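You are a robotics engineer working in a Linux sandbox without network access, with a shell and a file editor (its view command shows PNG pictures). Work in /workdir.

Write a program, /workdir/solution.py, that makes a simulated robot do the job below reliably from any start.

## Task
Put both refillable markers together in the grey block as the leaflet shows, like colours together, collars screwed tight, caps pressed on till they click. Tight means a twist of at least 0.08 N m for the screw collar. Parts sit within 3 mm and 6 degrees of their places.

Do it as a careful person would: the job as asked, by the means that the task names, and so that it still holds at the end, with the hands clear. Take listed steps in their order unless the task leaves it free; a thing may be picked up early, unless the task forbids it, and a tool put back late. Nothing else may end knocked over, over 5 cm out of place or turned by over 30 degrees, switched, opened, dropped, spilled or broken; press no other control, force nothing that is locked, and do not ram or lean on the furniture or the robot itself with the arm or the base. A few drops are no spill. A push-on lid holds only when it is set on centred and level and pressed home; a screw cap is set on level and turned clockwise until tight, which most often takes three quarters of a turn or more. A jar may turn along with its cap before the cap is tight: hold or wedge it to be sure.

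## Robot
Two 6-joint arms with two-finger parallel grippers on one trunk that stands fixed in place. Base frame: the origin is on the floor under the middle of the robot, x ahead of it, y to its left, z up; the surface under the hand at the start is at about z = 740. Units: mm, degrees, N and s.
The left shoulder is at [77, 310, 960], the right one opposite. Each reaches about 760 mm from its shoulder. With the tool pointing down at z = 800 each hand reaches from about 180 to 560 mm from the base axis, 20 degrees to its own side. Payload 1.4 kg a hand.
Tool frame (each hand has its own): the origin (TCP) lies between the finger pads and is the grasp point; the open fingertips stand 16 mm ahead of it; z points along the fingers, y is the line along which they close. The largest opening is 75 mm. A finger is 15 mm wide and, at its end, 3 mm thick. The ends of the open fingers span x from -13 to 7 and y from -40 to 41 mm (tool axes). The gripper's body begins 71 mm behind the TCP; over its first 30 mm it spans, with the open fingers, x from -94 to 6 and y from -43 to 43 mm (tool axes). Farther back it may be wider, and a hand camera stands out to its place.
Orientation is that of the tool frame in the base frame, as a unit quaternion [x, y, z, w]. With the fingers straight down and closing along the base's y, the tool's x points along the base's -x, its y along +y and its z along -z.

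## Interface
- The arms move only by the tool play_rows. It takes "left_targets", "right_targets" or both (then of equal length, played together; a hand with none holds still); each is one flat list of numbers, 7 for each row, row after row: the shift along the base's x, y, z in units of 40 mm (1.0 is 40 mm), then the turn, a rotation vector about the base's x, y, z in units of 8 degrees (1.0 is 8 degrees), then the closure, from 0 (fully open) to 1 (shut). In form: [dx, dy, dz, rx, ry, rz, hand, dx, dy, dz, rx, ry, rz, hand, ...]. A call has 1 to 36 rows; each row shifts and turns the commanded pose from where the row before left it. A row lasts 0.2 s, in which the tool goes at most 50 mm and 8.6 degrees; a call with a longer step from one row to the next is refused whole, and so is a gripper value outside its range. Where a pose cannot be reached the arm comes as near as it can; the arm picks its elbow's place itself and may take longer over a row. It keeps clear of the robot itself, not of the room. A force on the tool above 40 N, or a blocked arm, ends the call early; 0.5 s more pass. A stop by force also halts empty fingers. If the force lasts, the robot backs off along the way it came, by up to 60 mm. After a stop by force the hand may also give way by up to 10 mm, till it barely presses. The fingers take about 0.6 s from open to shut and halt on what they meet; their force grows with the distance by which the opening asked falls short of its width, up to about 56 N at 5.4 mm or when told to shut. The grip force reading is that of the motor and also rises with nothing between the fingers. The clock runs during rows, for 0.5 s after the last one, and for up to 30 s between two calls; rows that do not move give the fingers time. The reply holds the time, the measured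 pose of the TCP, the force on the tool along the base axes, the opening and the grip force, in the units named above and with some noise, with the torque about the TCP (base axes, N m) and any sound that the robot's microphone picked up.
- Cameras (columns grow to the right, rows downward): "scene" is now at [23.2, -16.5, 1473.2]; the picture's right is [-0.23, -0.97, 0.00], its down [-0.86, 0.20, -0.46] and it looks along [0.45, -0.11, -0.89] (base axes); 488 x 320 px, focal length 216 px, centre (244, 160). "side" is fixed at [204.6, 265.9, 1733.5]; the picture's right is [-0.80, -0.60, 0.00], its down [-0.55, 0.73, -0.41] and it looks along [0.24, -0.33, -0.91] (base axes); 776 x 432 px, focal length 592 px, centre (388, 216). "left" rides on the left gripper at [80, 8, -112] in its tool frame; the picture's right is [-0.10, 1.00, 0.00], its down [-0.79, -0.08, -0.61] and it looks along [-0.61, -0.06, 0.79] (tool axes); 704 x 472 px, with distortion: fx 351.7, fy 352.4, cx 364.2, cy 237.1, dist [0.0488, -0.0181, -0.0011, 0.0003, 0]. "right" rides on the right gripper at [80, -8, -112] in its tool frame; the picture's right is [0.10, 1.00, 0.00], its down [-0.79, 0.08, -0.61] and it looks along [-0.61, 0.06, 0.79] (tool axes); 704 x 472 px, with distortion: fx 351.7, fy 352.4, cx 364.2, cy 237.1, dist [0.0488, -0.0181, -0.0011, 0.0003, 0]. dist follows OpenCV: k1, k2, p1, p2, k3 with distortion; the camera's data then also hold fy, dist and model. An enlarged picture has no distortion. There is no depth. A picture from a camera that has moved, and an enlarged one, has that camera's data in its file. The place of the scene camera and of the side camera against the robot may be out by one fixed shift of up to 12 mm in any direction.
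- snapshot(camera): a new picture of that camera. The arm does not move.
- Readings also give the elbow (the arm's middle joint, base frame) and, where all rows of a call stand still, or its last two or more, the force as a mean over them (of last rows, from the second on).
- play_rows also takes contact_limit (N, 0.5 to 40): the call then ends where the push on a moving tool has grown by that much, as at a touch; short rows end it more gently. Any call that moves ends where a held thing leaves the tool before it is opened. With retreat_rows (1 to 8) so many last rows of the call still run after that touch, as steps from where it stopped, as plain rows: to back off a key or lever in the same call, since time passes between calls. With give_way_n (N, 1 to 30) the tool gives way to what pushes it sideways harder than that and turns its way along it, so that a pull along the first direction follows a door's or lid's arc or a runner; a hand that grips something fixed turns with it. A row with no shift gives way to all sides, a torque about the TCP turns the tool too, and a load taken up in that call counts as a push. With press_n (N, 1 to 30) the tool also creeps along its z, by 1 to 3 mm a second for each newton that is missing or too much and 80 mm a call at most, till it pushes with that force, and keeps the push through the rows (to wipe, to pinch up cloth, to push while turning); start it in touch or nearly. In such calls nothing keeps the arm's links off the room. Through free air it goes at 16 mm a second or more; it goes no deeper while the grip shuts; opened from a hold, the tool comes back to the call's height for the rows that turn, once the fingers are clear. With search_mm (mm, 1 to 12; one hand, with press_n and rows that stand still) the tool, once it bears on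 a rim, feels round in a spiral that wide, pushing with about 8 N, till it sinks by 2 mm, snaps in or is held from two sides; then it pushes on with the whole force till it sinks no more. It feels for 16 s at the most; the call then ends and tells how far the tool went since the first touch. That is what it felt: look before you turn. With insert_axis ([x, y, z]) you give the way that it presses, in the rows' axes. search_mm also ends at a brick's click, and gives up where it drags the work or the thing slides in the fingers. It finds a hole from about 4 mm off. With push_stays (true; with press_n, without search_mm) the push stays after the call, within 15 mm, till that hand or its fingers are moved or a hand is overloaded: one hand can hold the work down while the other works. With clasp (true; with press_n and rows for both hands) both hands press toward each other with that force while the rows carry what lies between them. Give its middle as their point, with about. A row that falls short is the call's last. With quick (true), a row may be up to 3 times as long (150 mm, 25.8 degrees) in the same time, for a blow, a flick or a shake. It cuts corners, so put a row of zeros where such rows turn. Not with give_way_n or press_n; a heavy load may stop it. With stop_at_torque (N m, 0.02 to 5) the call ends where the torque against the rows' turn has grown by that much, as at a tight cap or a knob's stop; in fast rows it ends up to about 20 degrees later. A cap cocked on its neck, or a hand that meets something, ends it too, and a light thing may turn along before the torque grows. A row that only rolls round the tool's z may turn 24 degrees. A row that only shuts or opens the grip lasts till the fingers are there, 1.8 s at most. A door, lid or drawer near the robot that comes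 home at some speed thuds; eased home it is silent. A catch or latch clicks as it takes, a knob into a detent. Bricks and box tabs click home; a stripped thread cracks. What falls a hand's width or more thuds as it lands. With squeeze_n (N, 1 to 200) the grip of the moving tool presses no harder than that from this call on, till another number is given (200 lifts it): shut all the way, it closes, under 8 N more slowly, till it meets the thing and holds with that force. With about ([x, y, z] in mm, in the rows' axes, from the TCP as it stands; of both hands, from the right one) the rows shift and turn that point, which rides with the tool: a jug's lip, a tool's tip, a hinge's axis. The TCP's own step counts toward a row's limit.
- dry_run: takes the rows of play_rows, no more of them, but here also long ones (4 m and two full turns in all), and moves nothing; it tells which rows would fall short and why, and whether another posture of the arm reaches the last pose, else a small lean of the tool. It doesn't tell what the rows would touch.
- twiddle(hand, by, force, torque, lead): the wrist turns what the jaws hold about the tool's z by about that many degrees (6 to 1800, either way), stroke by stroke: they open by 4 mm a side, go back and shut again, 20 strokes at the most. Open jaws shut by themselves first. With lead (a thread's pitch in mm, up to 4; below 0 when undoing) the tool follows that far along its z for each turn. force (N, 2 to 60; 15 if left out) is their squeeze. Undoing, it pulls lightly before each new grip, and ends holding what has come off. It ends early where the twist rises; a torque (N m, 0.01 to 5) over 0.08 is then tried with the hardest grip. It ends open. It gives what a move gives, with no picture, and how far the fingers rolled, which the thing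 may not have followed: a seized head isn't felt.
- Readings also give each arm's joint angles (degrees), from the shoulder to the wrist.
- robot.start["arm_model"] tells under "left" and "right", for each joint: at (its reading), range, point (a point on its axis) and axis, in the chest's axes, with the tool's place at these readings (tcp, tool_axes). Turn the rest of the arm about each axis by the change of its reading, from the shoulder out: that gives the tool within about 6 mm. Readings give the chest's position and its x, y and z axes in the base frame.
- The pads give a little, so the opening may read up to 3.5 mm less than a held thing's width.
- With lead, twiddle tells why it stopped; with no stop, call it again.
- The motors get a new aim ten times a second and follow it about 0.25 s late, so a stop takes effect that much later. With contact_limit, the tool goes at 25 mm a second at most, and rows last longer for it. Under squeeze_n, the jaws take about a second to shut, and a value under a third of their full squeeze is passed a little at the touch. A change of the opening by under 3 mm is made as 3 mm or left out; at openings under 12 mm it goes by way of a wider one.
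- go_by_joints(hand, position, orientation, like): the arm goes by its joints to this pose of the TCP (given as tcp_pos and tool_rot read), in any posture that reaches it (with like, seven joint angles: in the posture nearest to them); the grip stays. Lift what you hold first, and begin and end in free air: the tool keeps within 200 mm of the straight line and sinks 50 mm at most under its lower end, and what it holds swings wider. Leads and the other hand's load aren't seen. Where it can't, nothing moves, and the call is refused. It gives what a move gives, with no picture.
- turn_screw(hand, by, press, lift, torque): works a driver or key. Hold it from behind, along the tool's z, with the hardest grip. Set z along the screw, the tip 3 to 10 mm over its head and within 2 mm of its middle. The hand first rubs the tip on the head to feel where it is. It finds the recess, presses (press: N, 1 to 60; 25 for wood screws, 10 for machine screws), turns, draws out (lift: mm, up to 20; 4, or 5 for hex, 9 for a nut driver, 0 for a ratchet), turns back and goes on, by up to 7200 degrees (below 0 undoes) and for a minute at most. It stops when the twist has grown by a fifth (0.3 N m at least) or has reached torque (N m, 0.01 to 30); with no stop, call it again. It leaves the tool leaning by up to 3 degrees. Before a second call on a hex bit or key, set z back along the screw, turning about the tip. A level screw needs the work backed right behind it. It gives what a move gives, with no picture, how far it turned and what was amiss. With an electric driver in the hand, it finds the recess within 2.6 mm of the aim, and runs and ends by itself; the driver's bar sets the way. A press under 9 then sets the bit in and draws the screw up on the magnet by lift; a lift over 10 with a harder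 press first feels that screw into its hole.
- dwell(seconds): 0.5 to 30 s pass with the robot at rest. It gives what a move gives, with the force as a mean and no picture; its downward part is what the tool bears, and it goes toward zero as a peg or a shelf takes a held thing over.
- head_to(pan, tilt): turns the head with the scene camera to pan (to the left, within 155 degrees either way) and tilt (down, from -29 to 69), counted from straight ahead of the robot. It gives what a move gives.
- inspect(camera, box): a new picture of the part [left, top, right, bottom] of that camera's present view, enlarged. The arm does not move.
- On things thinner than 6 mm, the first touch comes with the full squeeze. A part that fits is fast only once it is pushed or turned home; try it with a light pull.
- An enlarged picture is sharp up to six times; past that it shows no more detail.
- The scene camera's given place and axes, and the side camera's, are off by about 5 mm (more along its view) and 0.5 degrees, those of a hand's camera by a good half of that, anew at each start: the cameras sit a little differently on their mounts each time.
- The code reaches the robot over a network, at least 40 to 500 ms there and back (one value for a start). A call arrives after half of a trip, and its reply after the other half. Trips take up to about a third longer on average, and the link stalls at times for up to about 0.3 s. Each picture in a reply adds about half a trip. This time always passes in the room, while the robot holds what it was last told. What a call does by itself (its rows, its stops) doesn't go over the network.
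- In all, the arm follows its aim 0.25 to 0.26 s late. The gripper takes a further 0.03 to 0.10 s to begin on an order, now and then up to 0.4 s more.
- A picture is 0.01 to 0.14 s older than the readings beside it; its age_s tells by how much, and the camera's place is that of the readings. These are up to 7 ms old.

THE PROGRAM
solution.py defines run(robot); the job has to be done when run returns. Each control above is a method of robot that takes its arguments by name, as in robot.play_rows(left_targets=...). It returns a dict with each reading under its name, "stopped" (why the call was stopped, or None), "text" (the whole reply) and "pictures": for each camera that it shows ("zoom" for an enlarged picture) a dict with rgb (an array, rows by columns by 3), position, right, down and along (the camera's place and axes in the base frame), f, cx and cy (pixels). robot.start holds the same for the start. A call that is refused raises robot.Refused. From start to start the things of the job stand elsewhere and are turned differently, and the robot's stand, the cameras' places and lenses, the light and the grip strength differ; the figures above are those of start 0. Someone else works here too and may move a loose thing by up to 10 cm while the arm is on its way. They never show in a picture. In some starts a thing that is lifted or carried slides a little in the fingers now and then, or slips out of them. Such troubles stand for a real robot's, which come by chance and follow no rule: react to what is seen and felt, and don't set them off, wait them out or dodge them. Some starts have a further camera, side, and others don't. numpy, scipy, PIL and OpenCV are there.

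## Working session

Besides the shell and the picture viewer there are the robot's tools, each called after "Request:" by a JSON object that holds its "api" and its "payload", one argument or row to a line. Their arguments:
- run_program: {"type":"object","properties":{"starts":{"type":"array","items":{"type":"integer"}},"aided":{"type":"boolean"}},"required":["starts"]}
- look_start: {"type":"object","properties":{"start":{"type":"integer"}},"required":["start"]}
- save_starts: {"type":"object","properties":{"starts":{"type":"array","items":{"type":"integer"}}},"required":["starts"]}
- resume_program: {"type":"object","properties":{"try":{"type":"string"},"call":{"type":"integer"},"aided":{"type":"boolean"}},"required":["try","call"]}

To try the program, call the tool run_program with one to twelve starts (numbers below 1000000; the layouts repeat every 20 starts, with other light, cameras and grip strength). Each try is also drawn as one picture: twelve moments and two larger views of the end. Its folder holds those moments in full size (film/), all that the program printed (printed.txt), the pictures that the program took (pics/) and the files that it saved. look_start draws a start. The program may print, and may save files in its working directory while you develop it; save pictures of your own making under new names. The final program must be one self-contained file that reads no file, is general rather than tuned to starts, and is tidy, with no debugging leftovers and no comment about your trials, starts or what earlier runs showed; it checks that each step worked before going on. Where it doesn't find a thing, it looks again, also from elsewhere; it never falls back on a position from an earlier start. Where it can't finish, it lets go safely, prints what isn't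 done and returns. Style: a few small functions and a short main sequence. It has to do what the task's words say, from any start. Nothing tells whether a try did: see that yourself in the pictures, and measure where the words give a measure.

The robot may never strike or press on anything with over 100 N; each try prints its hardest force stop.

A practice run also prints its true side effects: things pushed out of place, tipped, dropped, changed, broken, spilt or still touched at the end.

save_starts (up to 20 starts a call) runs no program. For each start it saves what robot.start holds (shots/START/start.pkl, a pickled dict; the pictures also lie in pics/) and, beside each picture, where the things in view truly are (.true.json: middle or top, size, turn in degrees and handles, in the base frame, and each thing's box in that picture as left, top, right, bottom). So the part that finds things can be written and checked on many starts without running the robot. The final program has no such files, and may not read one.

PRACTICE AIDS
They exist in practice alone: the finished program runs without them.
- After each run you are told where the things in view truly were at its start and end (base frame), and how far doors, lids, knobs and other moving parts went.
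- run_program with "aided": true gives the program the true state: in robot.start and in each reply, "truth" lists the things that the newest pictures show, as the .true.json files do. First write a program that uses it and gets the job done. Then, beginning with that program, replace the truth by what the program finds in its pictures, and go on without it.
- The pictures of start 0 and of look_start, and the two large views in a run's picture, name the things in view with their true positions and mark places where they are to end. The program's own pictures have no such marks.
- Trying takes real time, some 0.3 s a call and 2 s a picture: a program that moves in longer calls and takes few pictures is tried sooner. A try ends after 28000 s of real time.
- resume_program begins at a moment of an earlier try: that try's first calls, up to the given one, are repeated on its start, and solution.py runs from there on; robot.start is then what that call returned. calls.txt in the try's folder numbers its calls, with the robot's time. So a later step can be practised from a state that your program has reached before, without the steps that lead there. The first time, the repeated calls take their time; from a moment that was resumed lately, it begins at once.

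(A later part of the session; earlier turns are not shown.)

View /workdir/pics/m.png

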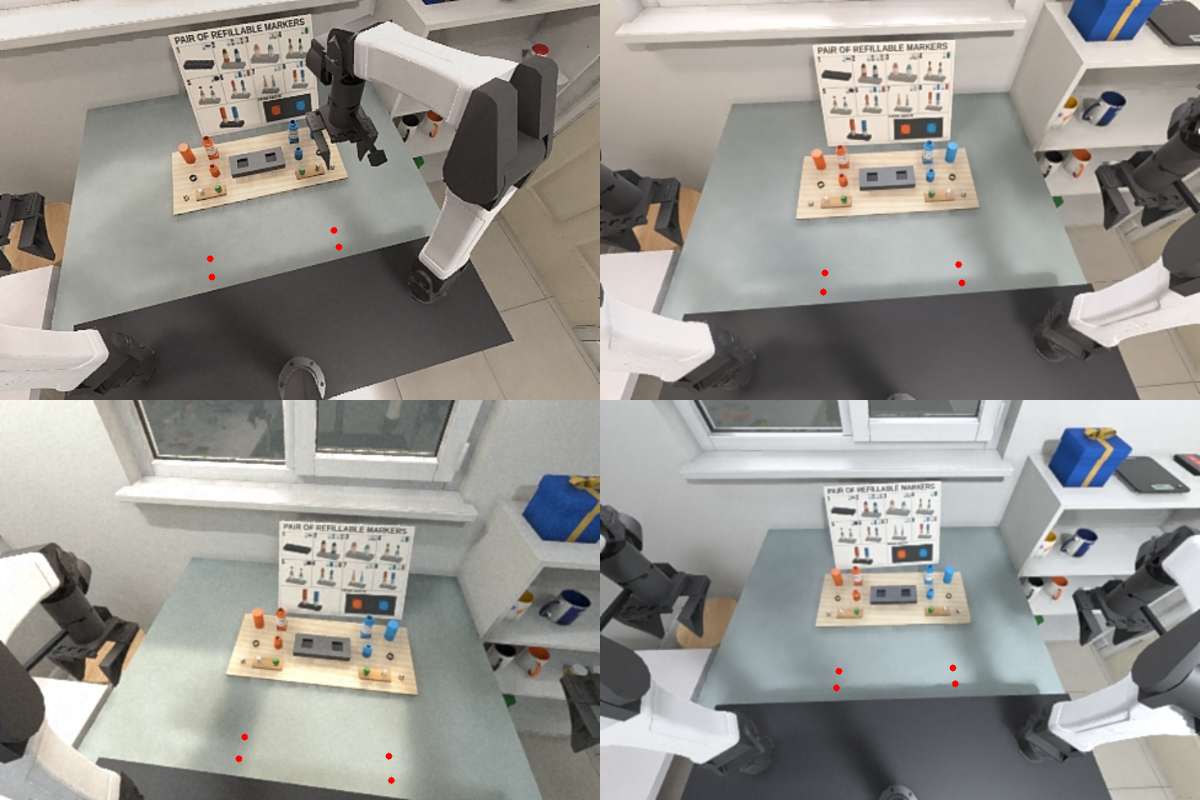

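```bash
cd /workdir && wc -l src/*.py && cat src/d_task.py
```

```text
  194 src/a_shapes.py
  158 src/b_vision.py
  156 src/c_arm.py
  543 src/d_task.py
  273 src/old_task.py
   35 src/x1.py
   36 src/x2.py
   22 src/x3.py
   31 src/x4.py
   47 src/x5.py
   65 src/z_dev.py
 1560 total


# ---------------------------------------------------------------- finding things

# For each kind of part, in the leaflet's order: its size, the height and force at which it is held, by how many
# percent that flattens it, and the heights in the marker at which its foot enters and is let go.
Kind = namedtuple("Kind", "solids width height hold squeeze squash mouth seat")
KINDS = {
    "barrel": Kind(BARREL, 32, 84, 45, 20, 0, BLOCK_TOP - POCKET_FLOOR, 0),
    "ball": Kind(BALL, 12, 12, 3.3, 10, 0, 86, 84),
    "valve": Kind(VALVE, 14, 31, 22.6, 15, 0, 84, 66),
    "ring": Kind(RING, 21, 10, 1.8, 3, 10, 97, 86),
    "collar": Kind(COLLAR, 27.5, 42, 10, 25, 0, 96, 79),
    "nib": Kind(NIB, 12, 33, 18, 10, 10, 112, 97),
    "cap": Kind(CAP, 33.5, 65, 25, 20, 0, 130, 72),
}
# How each is told from afar, the plainest first: its outline, its colour if that is not its marker's,
# the heights at which the colour shows, and the least score.
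LOOKS = {
    "cap": (CAP, None, (10, 30, 50), .55),
    "collar": (COLLAR, None, (8, 20, 35), .52),
    "barrel": (BARREL, None, (75,), .47),
    "ring": (RING, "black", (2, 11), .55),
    "valve": (VALVE, "green", (15, 25), .29),
    "ball": (BALL_GLINT, "chrome", (4, 6, 8), .3),
    "nib": (NIB, "white", (13, 20, 27), .42),
}
RACK = [Lathe([(13, 0), (13, 10)])]
SHOULDER, PITCH = 70, 3
GOOD = .55


class Part(Thing):
    def __init__(self, colour, noun):
        self.colour, self.noun, self.name, self.kind = colour, noun, f"{colour} {noun}", KINDS[noun]
        self.radius, self.twist = self.kind.solids[-1].r.max(), 8 * (noun == "barrel")
        self.on_side = frame((0, 0, self.radius), (0, 81 if noun == "valve" else 90, 0)) @ up(-self.kind.height / 2)
        self.placed, self.done, self.missed_at, self.approaches = False, False, [], 0
        super().__init__(self.kind.solids)

    def surround(self, margin):
        return around(self.pose, self.kind.width / 2 + margin + 3, -margin, self.kind.height + margin)

    def lies(self):
        return tilt_of(self.pose) > 45


def around(pose, radius, low, high):
    return apply(pose, [(radius * np.cos(a), radius * np.sin(a), z) for a in np.arange(8) * np.pi / 4 for z in (low, high)])


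def level(things, height):
    """Stand things upright about a point on the first one's axis: a tilt that a picture gives them is the camera's."""
    pivot = things[0].pose @ up(height)
    for thing in things:
        thing.pose = upright(pivot) @ inv(pivot) @ thing.pose


def refine(view, things, others, pivot, spread, squash=0, least=GOOD):
    """Move the things to where the view shows them: close by, unless they match clearly better within the full spread."""
    match, poses = fit(view, things, others, pivot, np.divide(spread, 4), False, squash)
    margin = .1 / len(things) * (match > .65)
    if match + margin < .93:
        farther = fit(view, things, others, pivot, spread, True, squash)
        if farther[0] > match + margin:
            match, poses = farther
    if match > least:
        for thing, pose in zip(things, poses):
            thing.pose = pose
    return match


class Bench:
    """Where everything is."""

    def __init__(self, robot):
        self.robot, self.head = robot, None
        self.arms = {"orange": Arm(robot, "left"), "blue": Arm(robot, "right")}
        self.board, self.block = Thing(BOARD), Thing(BLOCK)
        self.parts = [Part(colour, noun) for noun in KINDS for colour in POCKETS]

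    def things(self, but=None):
        return [thing for thing in (self.block, *self.parts) if thing.pose is not None and thing is not but]

    def marker(self, colour, but=None):
        return [part for part in self.parts if part.placed and part.colour == colour and part is not but]

    def seat(self, part):
        """The foot of the marker that the part belongs to."""
        marker = self.marker(part.colour, but=part)
        return marker[0].pose if marker else self.block.pose @ frame((0, POCKETS[part.colour], POCKET_FLOOR))

    def look(self, points):
        return View(self.robot.inspect(camera="scene", box=self.head.box(points))["pictures"]["zoom"], self.head.pose)

    def find_board(self):
        for pan, tilt in ((0, 55), (15, 48), (-15, 62)):
            self.robot.head_to(pan=pan, tilt=tilt)
            self.head = View(self.robot.snapshot(camera="scene")["pictures"]["scene"])
            area, turns = frame((480, 0, TABLE_Z + BOARD_TOP)), [spin(yaw) for yaw in range(-90, 90, 2)]
            self.board.pose = self.block.pose = search(self.head, BOARD, area, (200, 240), 8, turns)[1]
            view = self.look(around(self.board.pose, 300, 0, 0))
            for _ in range(2):
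                match = refine(view, [self.board, self.block], [], self.board.pose, [10, 10, 20, 2, 2, 3])
            if match > .7:
                self.head.pose = upright(self.board.pose) @ inv(self.board.pose) @ self.head.pose
                self.board.pose = self.block.pose = upright(self.board.pose)
                return
        raise Trouble("the board with the block is not to be seen")

    def ground(self, point, ray):
        """Where a ray through this point first meets block, board or table."""
        for height, half in ((BLOCK_TOP, HALF_BLOCK), (0, HALF_BOARD), (-BOARD_TOP, np.inf)):
            met = point + ray * (self.board.pose[2, 3] + height - point[2]) / ray[2]
            if all(abs(apply(inv(self.board.pose), met)[:2]) < half):
                return met

    def spot(self, view, part, area):
        """Search an area for a loose part, standing or else lying, but not where the hand has missed it twice."""
        solids, colour, heights, least = LOOKS[part.noun]
        clues = colour or part.colour, heights, self.things(but=part)[1:] + part.missed_at[:-1]
        standing = [spin(yaw) for yaw in range(-40, 50, 10)] if part.twist else [up(3 * (part.noun == "ball"))]
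        score, pose = search(view, solids, area, (130, 170), 1.5, standing, *clues)
        if (score < max(least, .42) or part.missed_at) and part.noun != "ball":
            lying = [spin(yaw) @ part.on_side for yaw in range(0, 360, 10)]
            score, pose = max((score, pose), search(view, solids, area, (130, 170), 1.5, lying, *clues), key=lambda find: find[0])
        foot = np.r_[apply(pose, (0, 0, part.kind.height / 2))[:2], area[2, 3]]
        pose = frame(self.ground(foot, foot - view.pose[:3, 3]) - foot) @ pose
        log("survey", part.name, float(score), pose[:3, 3], float(tilt_of(pose)))
        if score > least:
            if part.pose is not None and norm(gap(part.pose, pose)[:3]) > 8: log("TROUBLE", "moved", part.name, gap(part.pose, pose)[:3].round(), round(tilt_of(pose)))
            part.pose = pose
        return score > least

    def find_parts(self, colour):
        """Look for a marker's loose parts from the head and from the hand, ever farther afield. Returns those not found."""
        arm = self.arms[colour]
        missing = [part for noun in LOOKS for part in self.parts if part.name == f"{colour} {noun}" and not part.placed]
        for y, x, look in product((170, -170, 480), (0, -240), (self.look, arm.look)):
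            if missing:
                area = self.board.pose @ frame((x, y * arm.sign, 0))
                view = look(around(area, 140, 0, 80))
                missing = [part for part in missing if not self.spot(view, part, area)]
        return missing

    def sight(self, arm, doubts=(1, 6, 10)):
        """Let the arm learn where it is from how its camera sees block and board, searching ever wider."""
        view, best = arm.look(), 0
        scene = [Thing(thing.solids, thing.pose, 2.5) for thing in (self.board, *self.things(but=arm.load))]
        hand = arm.fingers() + [arm.load] * bool(arm.load)
        for doubt in doubts:
            hiding = scene + [Thing(thing.solids, view.pose @ inv(arm.camera.pose) @ thing.pose, 1) for thing in hand]
            match, poses = fit(view, scene[:2], hiding, self.block.pose, [2 + doubt] * 3 + [.6 + doubt / 6] * 3, doubt > 1)
            if match > best + .03:
                best, view.pose = match, self.board.pose @ inv(poses[0]) @ view.pose
            if best > .9:
                break
        log("sight", float(best), gap(arm.pose, view.pose @ inv(arm.camera.pose) @ arm.pose))
        return best > .78 and arm.learn(view, *view.outline(scene[:2], hiding)[::2])

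    def measure(self, arm, view, things, pivot, spread, squash=0, least=GOOD):
        racks = [Thing(RACK, part.pose, .7) for part in self.parts
                 if part in things and part.noun in ("valve", "nib") and not (part.placed or part is arm.load or part.lies())]
        return refine(view, things, self.things() + racks + arm.fingers(), pivot, spread, squash, least) > least


def see_loose(bench, arm, part, margin):
    view = arm.look(part.surround(margin))
    pivot, spread = part.pose @ up(part.kind.hold), [5, 5, 5, 6, 2, 0] if part.lies() else [5, 5, 4, 1.5, 1.5, part.twist]
    in_cup = part.noun == "ball" and bench.measure(arm, view, [part, Thing(BALL_CUP, part.pose)], pivot, spread, least=.68)
    if not in_cup and not bench.measure(arm, view, [part], pivot, spread):
        part.missed_at.append(Thing(part.solids, part.pose))
        raise Trouble(f"the {part.name} is not where it was")
    if not part.lies():
        level([part], part.kind.hold)


def see_held(bench, arm, view):
    """Measure how the load sits in the fingers. Soft or lying parts show too faintly there to be missed by sight."""
    part, soft = arm.load, arm.load.kind.squash
    spread = [1, 1, 1 if part.noun == "ring" else 4, 2, 6, 0] if soft else [4, 1, 4, 2, 8, part.twist]
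    if part.noun != "ball":
        seen = bench.measure(arm, view, [part], arm.pose @ up(4), spread, soft, .9 if part.noun == "nib" else GOOD)
        if not (seen or soft or part.lies()):
            raise Trouble(f"the {part.name} is not to be seen in the fingers")
    arm.hold = inv(arm.pose) @ part.pose
    log('hold', gap(np.eye(4), arm.hold @ up(part.kind.hold)))


def see_joint(bench, arm, part):
    """Measure a part and its marker in one picture. Returns the height of the part's foot in the marker."""
    below = bench.marker(part.colour, but=part)
    if not below:
        bench.sight(arm)
    mouth = bench.seat(part) @ up(min(84, part.kind.mouth))
    view = arm.look(np.vstack([around(mouth, 26, -45, 0), part.surround(8)]))
    if part is arm.load:
        see_held(bench, arm, view)
    if below and not bench.measure(arm, view, bench.marker(part.colour), mouth, [4, 4, 3, 1.5, 1.5, 0, 3 * part.placed]):
        raise Trouble(f"the {part.colour} marker is not where it was")
    spread = [4, 4, .3, 1, 1, part.twist] if part.noun in ("barrel", "ring") else [.5, .5, 2, 2, 2, 0]
    if part.placed and not bench.measure(arm, view, [part], part.pose @ up(part.kind.height / 2), spread):
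        raise Trouble(f"the {part.name} is not in its seat")
    if below:
        level(bench.marker(part.colour), 84)
    log("joint", part.name, gap(np.eye(4), inv(bench.seat(part)) @ part.pose))
    return (inv(bench.seat(part)) @ part.pose)[2, 3]


# ---------------------------------------------------------------- handling

def travel(bench, arm, goal):
    """Rise over all that is not well beyond the way, and go to above the goal."""
    beyond = max(arm.pose[0, 3], goal[0, 3]) + 105
    tops = [part.surround(0)[:, 2].max() for part in bench.things(but=arm.load)[1:] if part.pose[0, 3] < beyond]
    height = max([TABLE_Z + 50, *tops]) + 15 + (arm.pose[2, 3] - arm.load.surround(0)[:, 2].min() if arm.load else 0)
    for pose in (arm.pose, goal):
        arm.fly(up(max(0, height - pose[2, 3])) @ pose)


def rest(bench, arm):
    travel(bench, arm, frame((330, 330 * arm.sign, TABLE_Z + 200)))


def find_fingers(arm):
    """Measure where the fingers are against the hand's camera, over one background after another."""
    best = GOOD
    for place in ((280, 200, 110), (340, 130, 110), (330, 300, 150)):
        arm.fly(frame(np.multiply(place, (1, arm.sign, 1)) + (0, 0, TABLE_Z), (0, 30, 0)))
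        view = arm.look(apply(arm.pose @ TOOL, list(product((-25, 15), (-52, 52), (-10, 22)))))
        tips, shanks = arm.fingers()
        for _ in range(3):
            match = refine(view, [tips], [shanks], tips.pose, [4, 4, 4, .3, .3, .3])
            shanks.pose = tips.pose
        if match > best:
            best, arm.jaws = match, arm.jaws @ inv(arm.pose @ TOOL) @ tips.pose
            arm.note(arm.tool)
        if best > .8:
            return


def calibrate(bench, arm):
    find_fingers(arm)
    arm.closure, seen = .8, 0
    for x, y, z, pitch in ((-65, 80, 135, 17), (-40, 90, 110, 0), (-130, 90, 110, 0), (-130, 90, 40, 0)):
        arm.fly(arm.facing(bench.block.pose @ frame((x, y * arm.sign, z))) @ frame(turn=(0, pitch, 0)))
        seen += bench.sight(arm, (10, 25, 10, 20, 5)) and bench.sight(arm)
    rest(bench, arm)
    if seen < 2:
        raise Trouble(f"the {arm.side} hand's camera does not find the block")


def grasp_standing(bench, arm, part):
    """The hand's pose for taking a part, turned so that fingers and view are clear and a barrel can be squared with its pocket."""
    def clashes(hand):
        corners = apply(hand @ TOOL, np.vstack([tip.hull.points for tip in finger_pair(FINGERTIP, part.kind.width + 16)]))
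        middle, eye = apply(part.pose, [(0, 0, part.kind.height / 2)]), (hand @ TOOL @ arm.mount)[:3, 3]
        return sum(thing.hides(corners, apply(hand, (0, 0, 1e4)), 2).sum() + 3 * thing.hides(middle, eye, 5).sum()
                   for thing in bench.things(but=part))

    hand, seat = arm.facing(part.pose) @ up(part.kind.hold), bench.seat(part)
    askew = (yaw_of(inv(hand) @ part.pose @ inv(seat) @ arm.facing(seat)) + 45) % 90 - 45 if part.twist else 0
    turns = askew - np.clip(askew, -22, 22) + np.roll([0, -20, 20, -40, 40], -part.approaches)
    return hand if part.placed else min([hand @ spin(turn) for turn in turns], key=clashes)


def grasp_lying(arm, part, lean):
    """The hand's pose for taking a part across its axis, with the fingers leaning that far outward."""
    z = (arm.facing(part.pose) @ frame(turn=(0, 180 - lean, 0)))[:3, 2]
    y = np.cross(z, part.pose[:3, 2])
    y /= np.copysign(norm(y), y @ arm.facing(part.pose)[:3, 1])
    pads = part.pose @ up(min(max(22, part.kind.hold + 3.5), part.kind.height - 5))
    pads[:3, :3] = np.transpose([np.cross(y, z), y, z])
    return pads @ frame((-2, 0, part.radius / 4 - 14)) @ inv(TOOL)


def hover(bench, arm, part, hand):
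    arm.closure = 1 - (part.kind.width + 16) / 75
    travel(bench, arm, hand)
    bench.sight(arm)
    arm.settle(up(part.surround(0)[:, 2].max() + 14 - hand[2, 3]) @ hand, 20)


def reach_for(bench, arm, part, hand):
    """Bring the open fingers round a part, steering by the hand's camera."""
    grasp = inv(part.pose) @ hand
    hover(bench, arm, part, hand)
    part.approaches += 1
    for attempt in range(7):
        if part.placed:
            see_joint(bench, arm, part)
        else:
            see_loose(bench, arm, part, 6 if attempt else 14)
        miss = (inv(arm.pose) @ part.pose @ grasp)[:3, 3]
        log("pick", part.name, miss)
        slack = 2 + 1.5 * attempt if part.lies() else (2 if part.kind.width > 25 else .8) + .2 * attempt
        if all(abs(miss) < slack * np.array([1, .8, .6])):
            return
        arm.settle(part.pose @ grasp)
    raise Trouble(f"the fingers do not get to the {part.name}")


def pick(bench, arm, part, lean=None):
    reach_for(bench, arm, part, grasp_lying(arm, part, lean) if part.lies() else grasp_standing(bench, arm, part))
    arm.grip(17.7 if part.noun == "ring" else 0, part.kind.squeeze)
    log("grip", part.name, arm.read("opening"), arm.read("grasp_force"))
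    if not arm.holds(part) or arm.read("opening") > (2 * part.radius if part.lies() else part.kind.width) + 1.5:
        raise Trouble(f"the {part.name} was not caught properly")
    arm.load, arm.hold = part, inv(arm.pose) @ part.pose
    part.placed, part.missed_at, part.approaches = False, [], 0
    arm.hold[1, 3] -= apply(arm.hold, (0, 0, part.kind.hold))[1]
    arm.go(up(15) @ arm.pose, 4)
    see_held(bench, arm, arm.look(part.surround(12)))


def release(bench, arm):
    """Open the fingers. Over its marker the load should end in its seat, elsewhere on what is below."""
    part, arm.load = arm.load, None
    arm.grip(part.kind.width + 16)
    part.placed = norm((part.pose - bench.seat(part))[:2, 3]) < 12
    if part.placed:
        part.pose = bench.seat(part) @ up(16 if part.noun == "ball" else part.kind.seat)
    else:
        part.pose[2, 3] = bench.ground(part.pose[:3, 3], np.array([0, 0, 1]))[2] + part.radius * part.lies()


def hand_for(arm, place, posture=np.eye(4), step=.01):
    """The pose of the hand that holds its load in that posture at that place, turned in steps to suit the arm."""
    turn = (yaw_of(arm.facing(place)) - yaw_of(place @ posture @ inv(arm.hold)) + 180) % 360 - 180
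    return place @ spin(step * round(turn / step)) @ posture @ inv(arm.hold)


def set_down(bench, arm, near=False, posture=np.eye(4)):
    """Put the load on the bare table in front of the board."""
    x, y = (-240, 160) if near else (-190, 60)
    hand = hand_for(arm, bench.board.pose @ frame((x, y * arm.sign, -BOARD_TOP)), posture)
    travel(bench, arm, hand)
    bench.sight(arm)
    arm.fly(up(25) @ hand)
    bench.sight(arm)
    arm.go(hand, 4)
    release(bench, arm)


def stand_up(bench, arm, part):
    """Lay a fallen part along the arm's reach, take it again at a slant and swing it upright."""
    pick(bench, arm, part, np.clip((norm(arm.from_shoulder(part.pose)) - 420) / 4, 0, 35))
    forward = arm.hold[0, 2] > 0
    set_down(bench, arm, forward, part.on_side)
    pick(bench, arm, part, -38 if forward else 45)
    set_down(bench, arm, not forward)


def fetch(bench, arm, part):
    bench.find_parts(part.colour)
    if part.pose is None:
        raise Trouble(f"the {part.name} is not to be found")
    if part.lies():
        stand_up(bench, arm, part)
    pick(bench, arm, part)


# ---------------------------------------------------------------- putting together

def hand_in_marker(bench, arm, place):
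    return hand_for(arm, bench.seat(arm.load) @ frame(place), step=90 if arm.load.twist else .01)


def line_up(bench, arm, part, place):
    for attempt in range(8):
        arm.settle(hand_in_marker(bench, arm, place))
        see_joint(bench, arm, part)
        miss = gap(part.pose, hand_in_marker(bench, arm, place) @ arm.hold)
        log("line", part.name, miss)
        if norm(miss[:2]) < (1.7 if part.noun in ("ball", "cap") else .55) + .12 * attempt and abs(miss[2:]).max() < 2.3:
            return True
    return False


def lower(bench, arm, part, aside):
    """Lower a lined-up part by stages. Tells whether it got to its seat."""
    kind = part.kind
    for height in (*np.arange(kind.mouth - 4.5, kind.seat + 2, -10), kind.seat - 1):
        for way in ((), RUB):
            arm.settle(hand_in_marker(bench, arm, (*aside, height)), 2, way)
            if see_joint(bench, arm, part) < height + 3:
                break
            log("rub", part.name)
        else:
            log("TROUBLE", f"the {part.name} caught", float(height))
            return False
        aside = (0, 0)
    return True


def insert(bench, arm, part):
    """Bring a held part into its marker. It is aimed a little short, since a hand that bears on a rim slides forward."""
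    mouth, marker = part.kind.mouth, bench.marker(part.colour)
    offset = (inv(marker[0].pose) @ marker[-1].pose)[:2, 3] if part.noun == "collar" else np.zeros(2)
    travel(bench, arm, hand_in_marker(bench, arm, (0, 0, mouth + 15)))
    bench.sight(arm)
    see_joint(bench, arm, part)
    arm.settle(hand_in_marker(bench, arm, (0, 0, mouth + 6)), 20)
    bench.sight(arm)
    see_joint(bench, arm, part)
    for short in (.3, 1, 0, 1.5, .6):
        aside = offset - short * arm.pose[:2, 0]
        if line_up(bench, arm, part, (*aside, mouth + 2.5)) and lower(bench, arm, part, aside):
            return
    raise Trouble(f"the {part.name} does not go in")


def screw(bench, arm, collar):
    """Turn the collar stroke by stroke, till it is down and twice running has not given way to 0.2 N m."""
    def hand(turn):
        return arm.facing(collar.pose @ up(collar.kind.hold)) @ spin(10 * arm.sign + turn)

    for turn in (-38, 38):
        arm.go(hand(turn), 6)
        bench.sight(arm)
        see_joint(bench, arm, collar)
    stops = 0
    for _ in range(28):
        arm.go(hand(38), 6)
        arm.grip(0, 15)
        stopped = arm.follow([up(-1.5 - PITCH * a / 360) @ hand(38 - a) for a in np.linspace(0, 76, 14)], stop_at_torque=.2)
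        log('stroke', stopped, yaw_of(arm.pose), arm.read('moment'), arm.read('wrist_force'), gap(hand(0), arm.pose))
        stops = stops + 1 if "torque" in (stopped or "") else 0
        arm.grip(41)
        collar.pose = up(0 if stopped else -PITCH / 5) @ collar.pose
        if see_joint(bench, arm, collar) < SHOULDER + .5 * stops and stops >= 2:
            collar.pose = bench.seat(collar) @ up(SHOULDER)
            return
        if stops >= 4:
            break
    raise Trouble(f"the {collar.name} does not screw home")


def press(bench, arm, cap):
    """Push the cap down till it clicks, leaning back against the arm's drift."""
    arm.settle(arm.facing(cap.pose) @ up(cap.kind.hold))
    arm.grip(0, 35)
    home = aim = arm.pose
    for depth in range(4, 50, 4):
        if arm.clicked or arm.follow([aim @ frame((-.6 * depth, 0, -depth), (0, .2 * depth, 0))] * 2):
            break
        log("press", depth, gap(np.eye(4), inv(home) @ arm.pose), arm.read("wrist_force"), arm.clicked)
        aim = moved(aim, gap(arm.pose, home) * (.6, .6, 0, .6, .6, 0))
    arm.follow([home @ up(-2)])
    arm.grip(cap.kind.width + 12)
    if not arm.clicked or see_joint(bench, arm, cap) > SHOULDER + 2:
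        raise Trouble(f"the {cap.name} has not clicked home")


def look_again(bench, arm, part):
    """Come back to a part that should be in its seat. A ball is out of sight there, so it must be nowhere else."""
    if part.noun == "ball":
        part.placed = False
        part.placed = part in bench.find_parts(part.colour)
        return
    hover(bench, arm, part, grasp_standing(bench, arm, part))
    try:
        see_joint(bench, arm, part)
    except Trouble:
        part.placed = False
        raise
    if part.noun in FASTEN:
        reach_for(bench, arm, part, grasp_standing(bench, arm, part))


def add(bench, arm, part):
    """Add a part to its marker, from wherever it is now."""
    if part.placed:
        look_again(bench, arm, part)
    if not part.placed:
        if not arm.load:
            fetch(bench, arm, part)
        insert(bench, arm, part)
        release(bench, arm)
    if part.noun != "ball" and see_joint(bench, arm, part) > part.kind.seat + 2.5:
        pick(bench, arm, part)
        raise Trouble(f"the {part.name} sat too high")
    part.pose = upright(part.pose)
    if part.noun in FASTEN:
        FASTEN[part.noun](bench, arm, part)


FASTEN = {"collar": screw, "cap": press}


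def free_hand(bench, arm, part, keep):
    """Get the hand out of the way, empty unless it is to keep what it still holds."""
    arm.play([np.zeros(6)] * 3)
    if not arm.load:
        arm.grip(part.kind.width + 16)
    elif not arm.holds(part):
        release(bench, arm)
    elif keep and tilt_of(arm.hold) < 15:
        return
    else:
        set_down(bench, arm, tilt_of(arm.pose) > 45, part.on_side if part.lies() else np.eye(4))
    rest(bench, arm)


def attempt(step, bench, *details):
    """Take a step and tell whether it worked."""
    try:
        step(bench, *details)
    except (Trouble, bench.robot.Refused) as trouble:
        print(f"Trouble: {trouble}")
        log("Trouble", trouble); save(bench)
        return False
    return True


def prepare(bench):
    for arm in bench.arms.values():
        rest(bench, arm)
    bench.find_board()
    for colour in POCKETS:
        bench.find_parts(colour)
    for arm in bench.arms.values():
        calibrate(bench, arm)


def install(bench, part):
    arm = bench.arms[part.colour]
    arm.clicked = False
    for tries in range(1, 7):
        if not part.done:
            part.done = attempt(add, bench, arm, part)
            any(attempt(free_hand, bench, arm, part, tries % 2) for _ in range(3))
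    save(bench)


def run(robot):
    bench = Bench(robot)
    if attempt(prepare, bench):
        for part, before in zip(bench.parts, [None] * len(POCKETS) + bench.parts):
            if before is None or before.done:
                install(bench, part)
    left = [part.name for part in bench.parts if not part.done]
    print("Not done: " + ", ".join(left) if left else "Both markers are put together.")
```

```bash
cd /workdir && cat src/c_arm.py && cat fin.py mk.sh
```

```text
# ---------------------------------------------------------------- arms

# The block is out of reach of upright fingers, so they lean. A hand's pose is that of an upright
# frame on the axis of what it pinches, level with the lowest corner of the fingertips.
TOOL = frame((-3.5, 0, 17.5), (0, 148, 0))
ROW = np.array([40, 40, 40, 8, 8, 8])
ARRIVAL = [(0, 5, 5), (0, 5, 5), (0, 3, 3), (0, 1.5, 2), (0, 0, 1), (0, -1, 0), (0, -1.5, -.7)]
RUB = [(-1, 1.5, 0), (-2, 2, 0), (-3, 0, 0), (-4, -2, -1), (-5, -1, -2), (-5, 1, -2), (-3, 0, -2), (-1, 0, -1)]
# Likely sizes of a reading's errors: the joints' play, offset, sag and coupling, the camera's mount, the board's place.
ERRORS = np.array([.15] + [.08] * 5 + [2] * 6 + [1] * 6 + [.02] * 36 + [3] * 3 + [.4] * 3 + [10] * 3)


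class Arm:
    """An arm that learns from its camera how far it truly is from its readings."""

    def __init__(self, robot, side):
        self.robot, self.side, self.reply = robot, side, robot.start
        self.sign = 1 if side == "left" else -1
        self.model, self.chest = robot.start["arm_model"][side], robot.start["chest position"]
        self.usual = np.array([20. * self.sign, 35, 0, 85, 30, 90, -10 * self.sign])
        self.aim, self.closure, self.clicked = self.read_tool(), 0, False
        self.errors, self.doubt = 0 * ERRORS, np.diag(ERRORS ** 2)
        self.camera = View(robot.start["pictures"][side])
        self.mount, self.jaws = inv(self.aim) @ self.camera.read, np.eye(4)
        self.load, self.hold = None, None
        self.note(self.aim)

    def read(self, name):
        return np.array(self.reply[f"{self.side}_{name}"], float)

    def read_tool(self):
        return frame(self.read("tcp_pos"), Rotation.from_quat(self.read("tool_rot")).as_rotvec(degrees=True))

    def chain(self, joints):
        """The tool's pose at these joint angles, with a point and the axis of each joint."""
        link, points, axes = frame(self.chest), [], []
        for point, axis, angle in zip(np.array(self.model["point"]), np.array(self.model["axis"]), joints - self.model["at"]):
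            points.append(apply(link, point))
            axes.append(link[:3, :3] @ axis)
            link = link @ frame(point, axis * angle) @ frame(-point)
        tool = frame(self.model["tcp"], Rotation.from_matrix(np.transpose(self.model["tool_axes"])).as_rotvec(degrees=True))
        return link @ tool, np.array(points), np.array(axes)

    def posture(self, tool, joints):
        """The joint angles, starting from these, that bring the tool to a pose, and how each joint moves it there."""
        for _ in range(15):
            reached, points, axes = self.chain(joints)
            slopes = np.vstack([np.radians(np.cross(axes, reached[:3, 3] - points)).T, axes.T])
            change = solve(slopes.T @ slopes + .02 * np.eye(len(joints)), slopes.T @ gap(reached, tool))
            joints = joints + change / max(1, abs(change).max() / 20)
            if abs(change).max() < .05:
                break
        return joints, slopes

    def effects(self, tool):
        """How each of the errors shifts and turns a tool that is read at this pose."""
        joints, slopes = self.posture(tool, self.read("joint angles"))
        bends, slopes = (joints - self.usual)[slopes.any(0)], slopes[:, slopes.any(0)]
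        return np.hstack([slopes, slopes, slopes * slopes[2] / 7, np.kron(bends, slopes), np.kron(np.eye(2), tool[:3, :3]), np.eye(6, 3)])

    def learn(self, view, points, normals):
        """Correct the errors by a view whose pose is known from these edges, unless that is too unlikely: a Kalman step."""
        self.errors[:6], self.doubt[:6], self.doubt[:, :6] = 0, 0, np.diag(ERRORS ** 2)[:, :6]
        slopes = view.slopes(lambda step: apply(moved(self.tool, step) @ inv(self.tool), points), normals, 6)
        effects, noise = self.effects(self.tool), np.diag(np.square([.2] * 3 + [.06] * 3)) + 2 * inv(slopes.T @ slopes + 1e-4 * np.eye(6))
        weight, news = inv(effects @ self.doubt @ effects.T + noise), gap(self.tool, view.pose @ inv(self.mount)) - effects @ self.errors
        likely = news @ weight @ news < 13 ** 2
        log("learn", float(np.sqrt(news @ weight @ news)), len(points))
        if likely:
            gain = self.doubt @ effects.T @ weight
            self.errors, self.doubt = self.errors + gain @ news, self.doubt - gain @ effects @ self.doubt
        self.note(self.tool)
        return likely

    def note(self, tool):
        """Take in a new reading of the tool's pose."""
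        self.tool, believed = tool, moved(tool, self.effects(tool) @ self.errors)
        self.pose, self.camera.pose = believed @ self.jaws @ inv(TOOL), believed @ self.mount
        if self.load:
            self.load.pose = self.pose @ self.hold

    def fingers(self):
        return [Thing(finger_pair(piece, self.read("opening")), self.pose @ TOOL, .7) for piece in (FINGERTIP, SHANK)]

    def from_shoulder(self, pose):
        return (pose[:3, 3] - self.chest - self.model["point"][0])[:2]

    def facing(self, pose):
        """An upright pose at that place, turned as suits this arm."""
        x, y = self.from_shoulder(pose)
        return upright(pose, np.degrees(np.arctan2(y, x)) - 10 * self.sign)

    def look(self, points=None):
        """A picture from the hand's camera, enlarged about these points if any are given."""
        box = [0, 0, *map(int, self.camera.size)] if points is None else self.camera.box(points)
        view = View(self.robot.inspect(camera=self.side, box=box)["pictures"]["zoom"])
        self.note(view.read @ inv(self.mount))
        view.pose = self.camera.pose
        return view

    def play(self, steps, **options):
        """Play one row for each step. Returns why the arm was stopped, if it was."""
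        rows = [float(number) for step in steps for number in (*step / ROW, self.closure)]
        self.reply = self.robot.play_rows(**{f"{self.side}_targets": rows}, **options)
        self.clicked |= any(sound in (self.reply.get("heard") or "") for sound in ("snap", "click"))
        self.note(self.read_tool())
        if self.reply["stopped"]:
            self.aim = self.tool
        return self.reply["stopped"]

    def follow(self, path, **options):
        """Lead the hand through these poses, one row each after the first."""
        aims = [self.aim]
        for pose in path:
            wanted = tool = pose @ TOOL @ inv(self.jaws)
            for _ in range(3):
                tool = moved(wanted, -self.effects(tool) @ self.errors)
            aims.append(tool)
        self.aim, (first, *steps) = aims[-1], [gap(a, b) for a, b in zip(aims, aims[1:])]
        rows = 1 + int(max(norm(first[:3]) / 48, norm(first[3:]) / 8.4))
        return self.play([first / rows] * rows + steps, **options)

    def path(self, goal, stride):
        way = gap(self.pose, goal)
        count = min(26, 1 + int(max(norm(way[:3]) / stride, norm(way[3:]) / 6)))
        return [moved(self.pose, way * (row + 1) / count) for row in range(count)]

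    def go(self, goal, stride=25, then=()):
        if self.follow([*self.path(goal, stride), *then]):
            raise Trouble(f"the {self.side} arm was stopped")
        if self.load and not self.holds(self.load):
            raise Trouble(f"the {self.load.name} has slipped")

    def fly(self, goal):
        """Move through free air, where a large miss means that the command is not where it was thought to be."""
        for _ in range(3):
            self.go(goal)
            if norm(gap(self.aim, self.tool)) < 4.5:
                return
            self.aim = self.tool

    def settle(self, goal, stride=12, arrival=ARRIVAL):
        """Arrive always from the same side, so that play and friction act alike, and allow for the miss next time."""
        first, *rest = [goal @ frame((x, self.sign * y, z)) for x, y, z in (*arrival, (0, 0, 0))]
        self.go(first, stride, rest)
        self.aim = moved(self.aim, .45 * gap(goal, self.pose))

    def grip(self, opening, squeeze=20):
        self.closure = 1 - opening / 75
        if self.play([np.zeros(6)] * 2, squeeze_n=squeeze):
            self.play([np.zeros(6)] * 3)

    def holds(self, part):
        return self.read("opening") > part.kind.width / 2 and self.read("grasp_force") > .8
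"""builds the clean solution.py from src/"""
import re
s=''.join(open(f'/workdir/src/{n}.py').read() for n in ('a_shapes','b_vision','c_arm','d_task'))
s=''.join(l for l in s.splitlines(True) if not re.search(r'(?<![\w.])(log|save)\(',l))
open('/workdir/solution.py','w').write(s); compile(s,'s','exec'); print(len(s.splitlines()),'lines, widest',max(map(len,s.splitlines())))
#!/bin/sh
# mk.sh [extra.py [state.pkl]]
cd /workdir; cat src/a_shapes.py src/b_vision.py src/c_arm.py src/d_*.py > core.py; cat core.py $1 src/z_dev.py > solution.py
[ -n "$2" ] && echo "BLOB = '$(base64 -w0 $2)'" >> solution.py
python3 -c "import solution"
```

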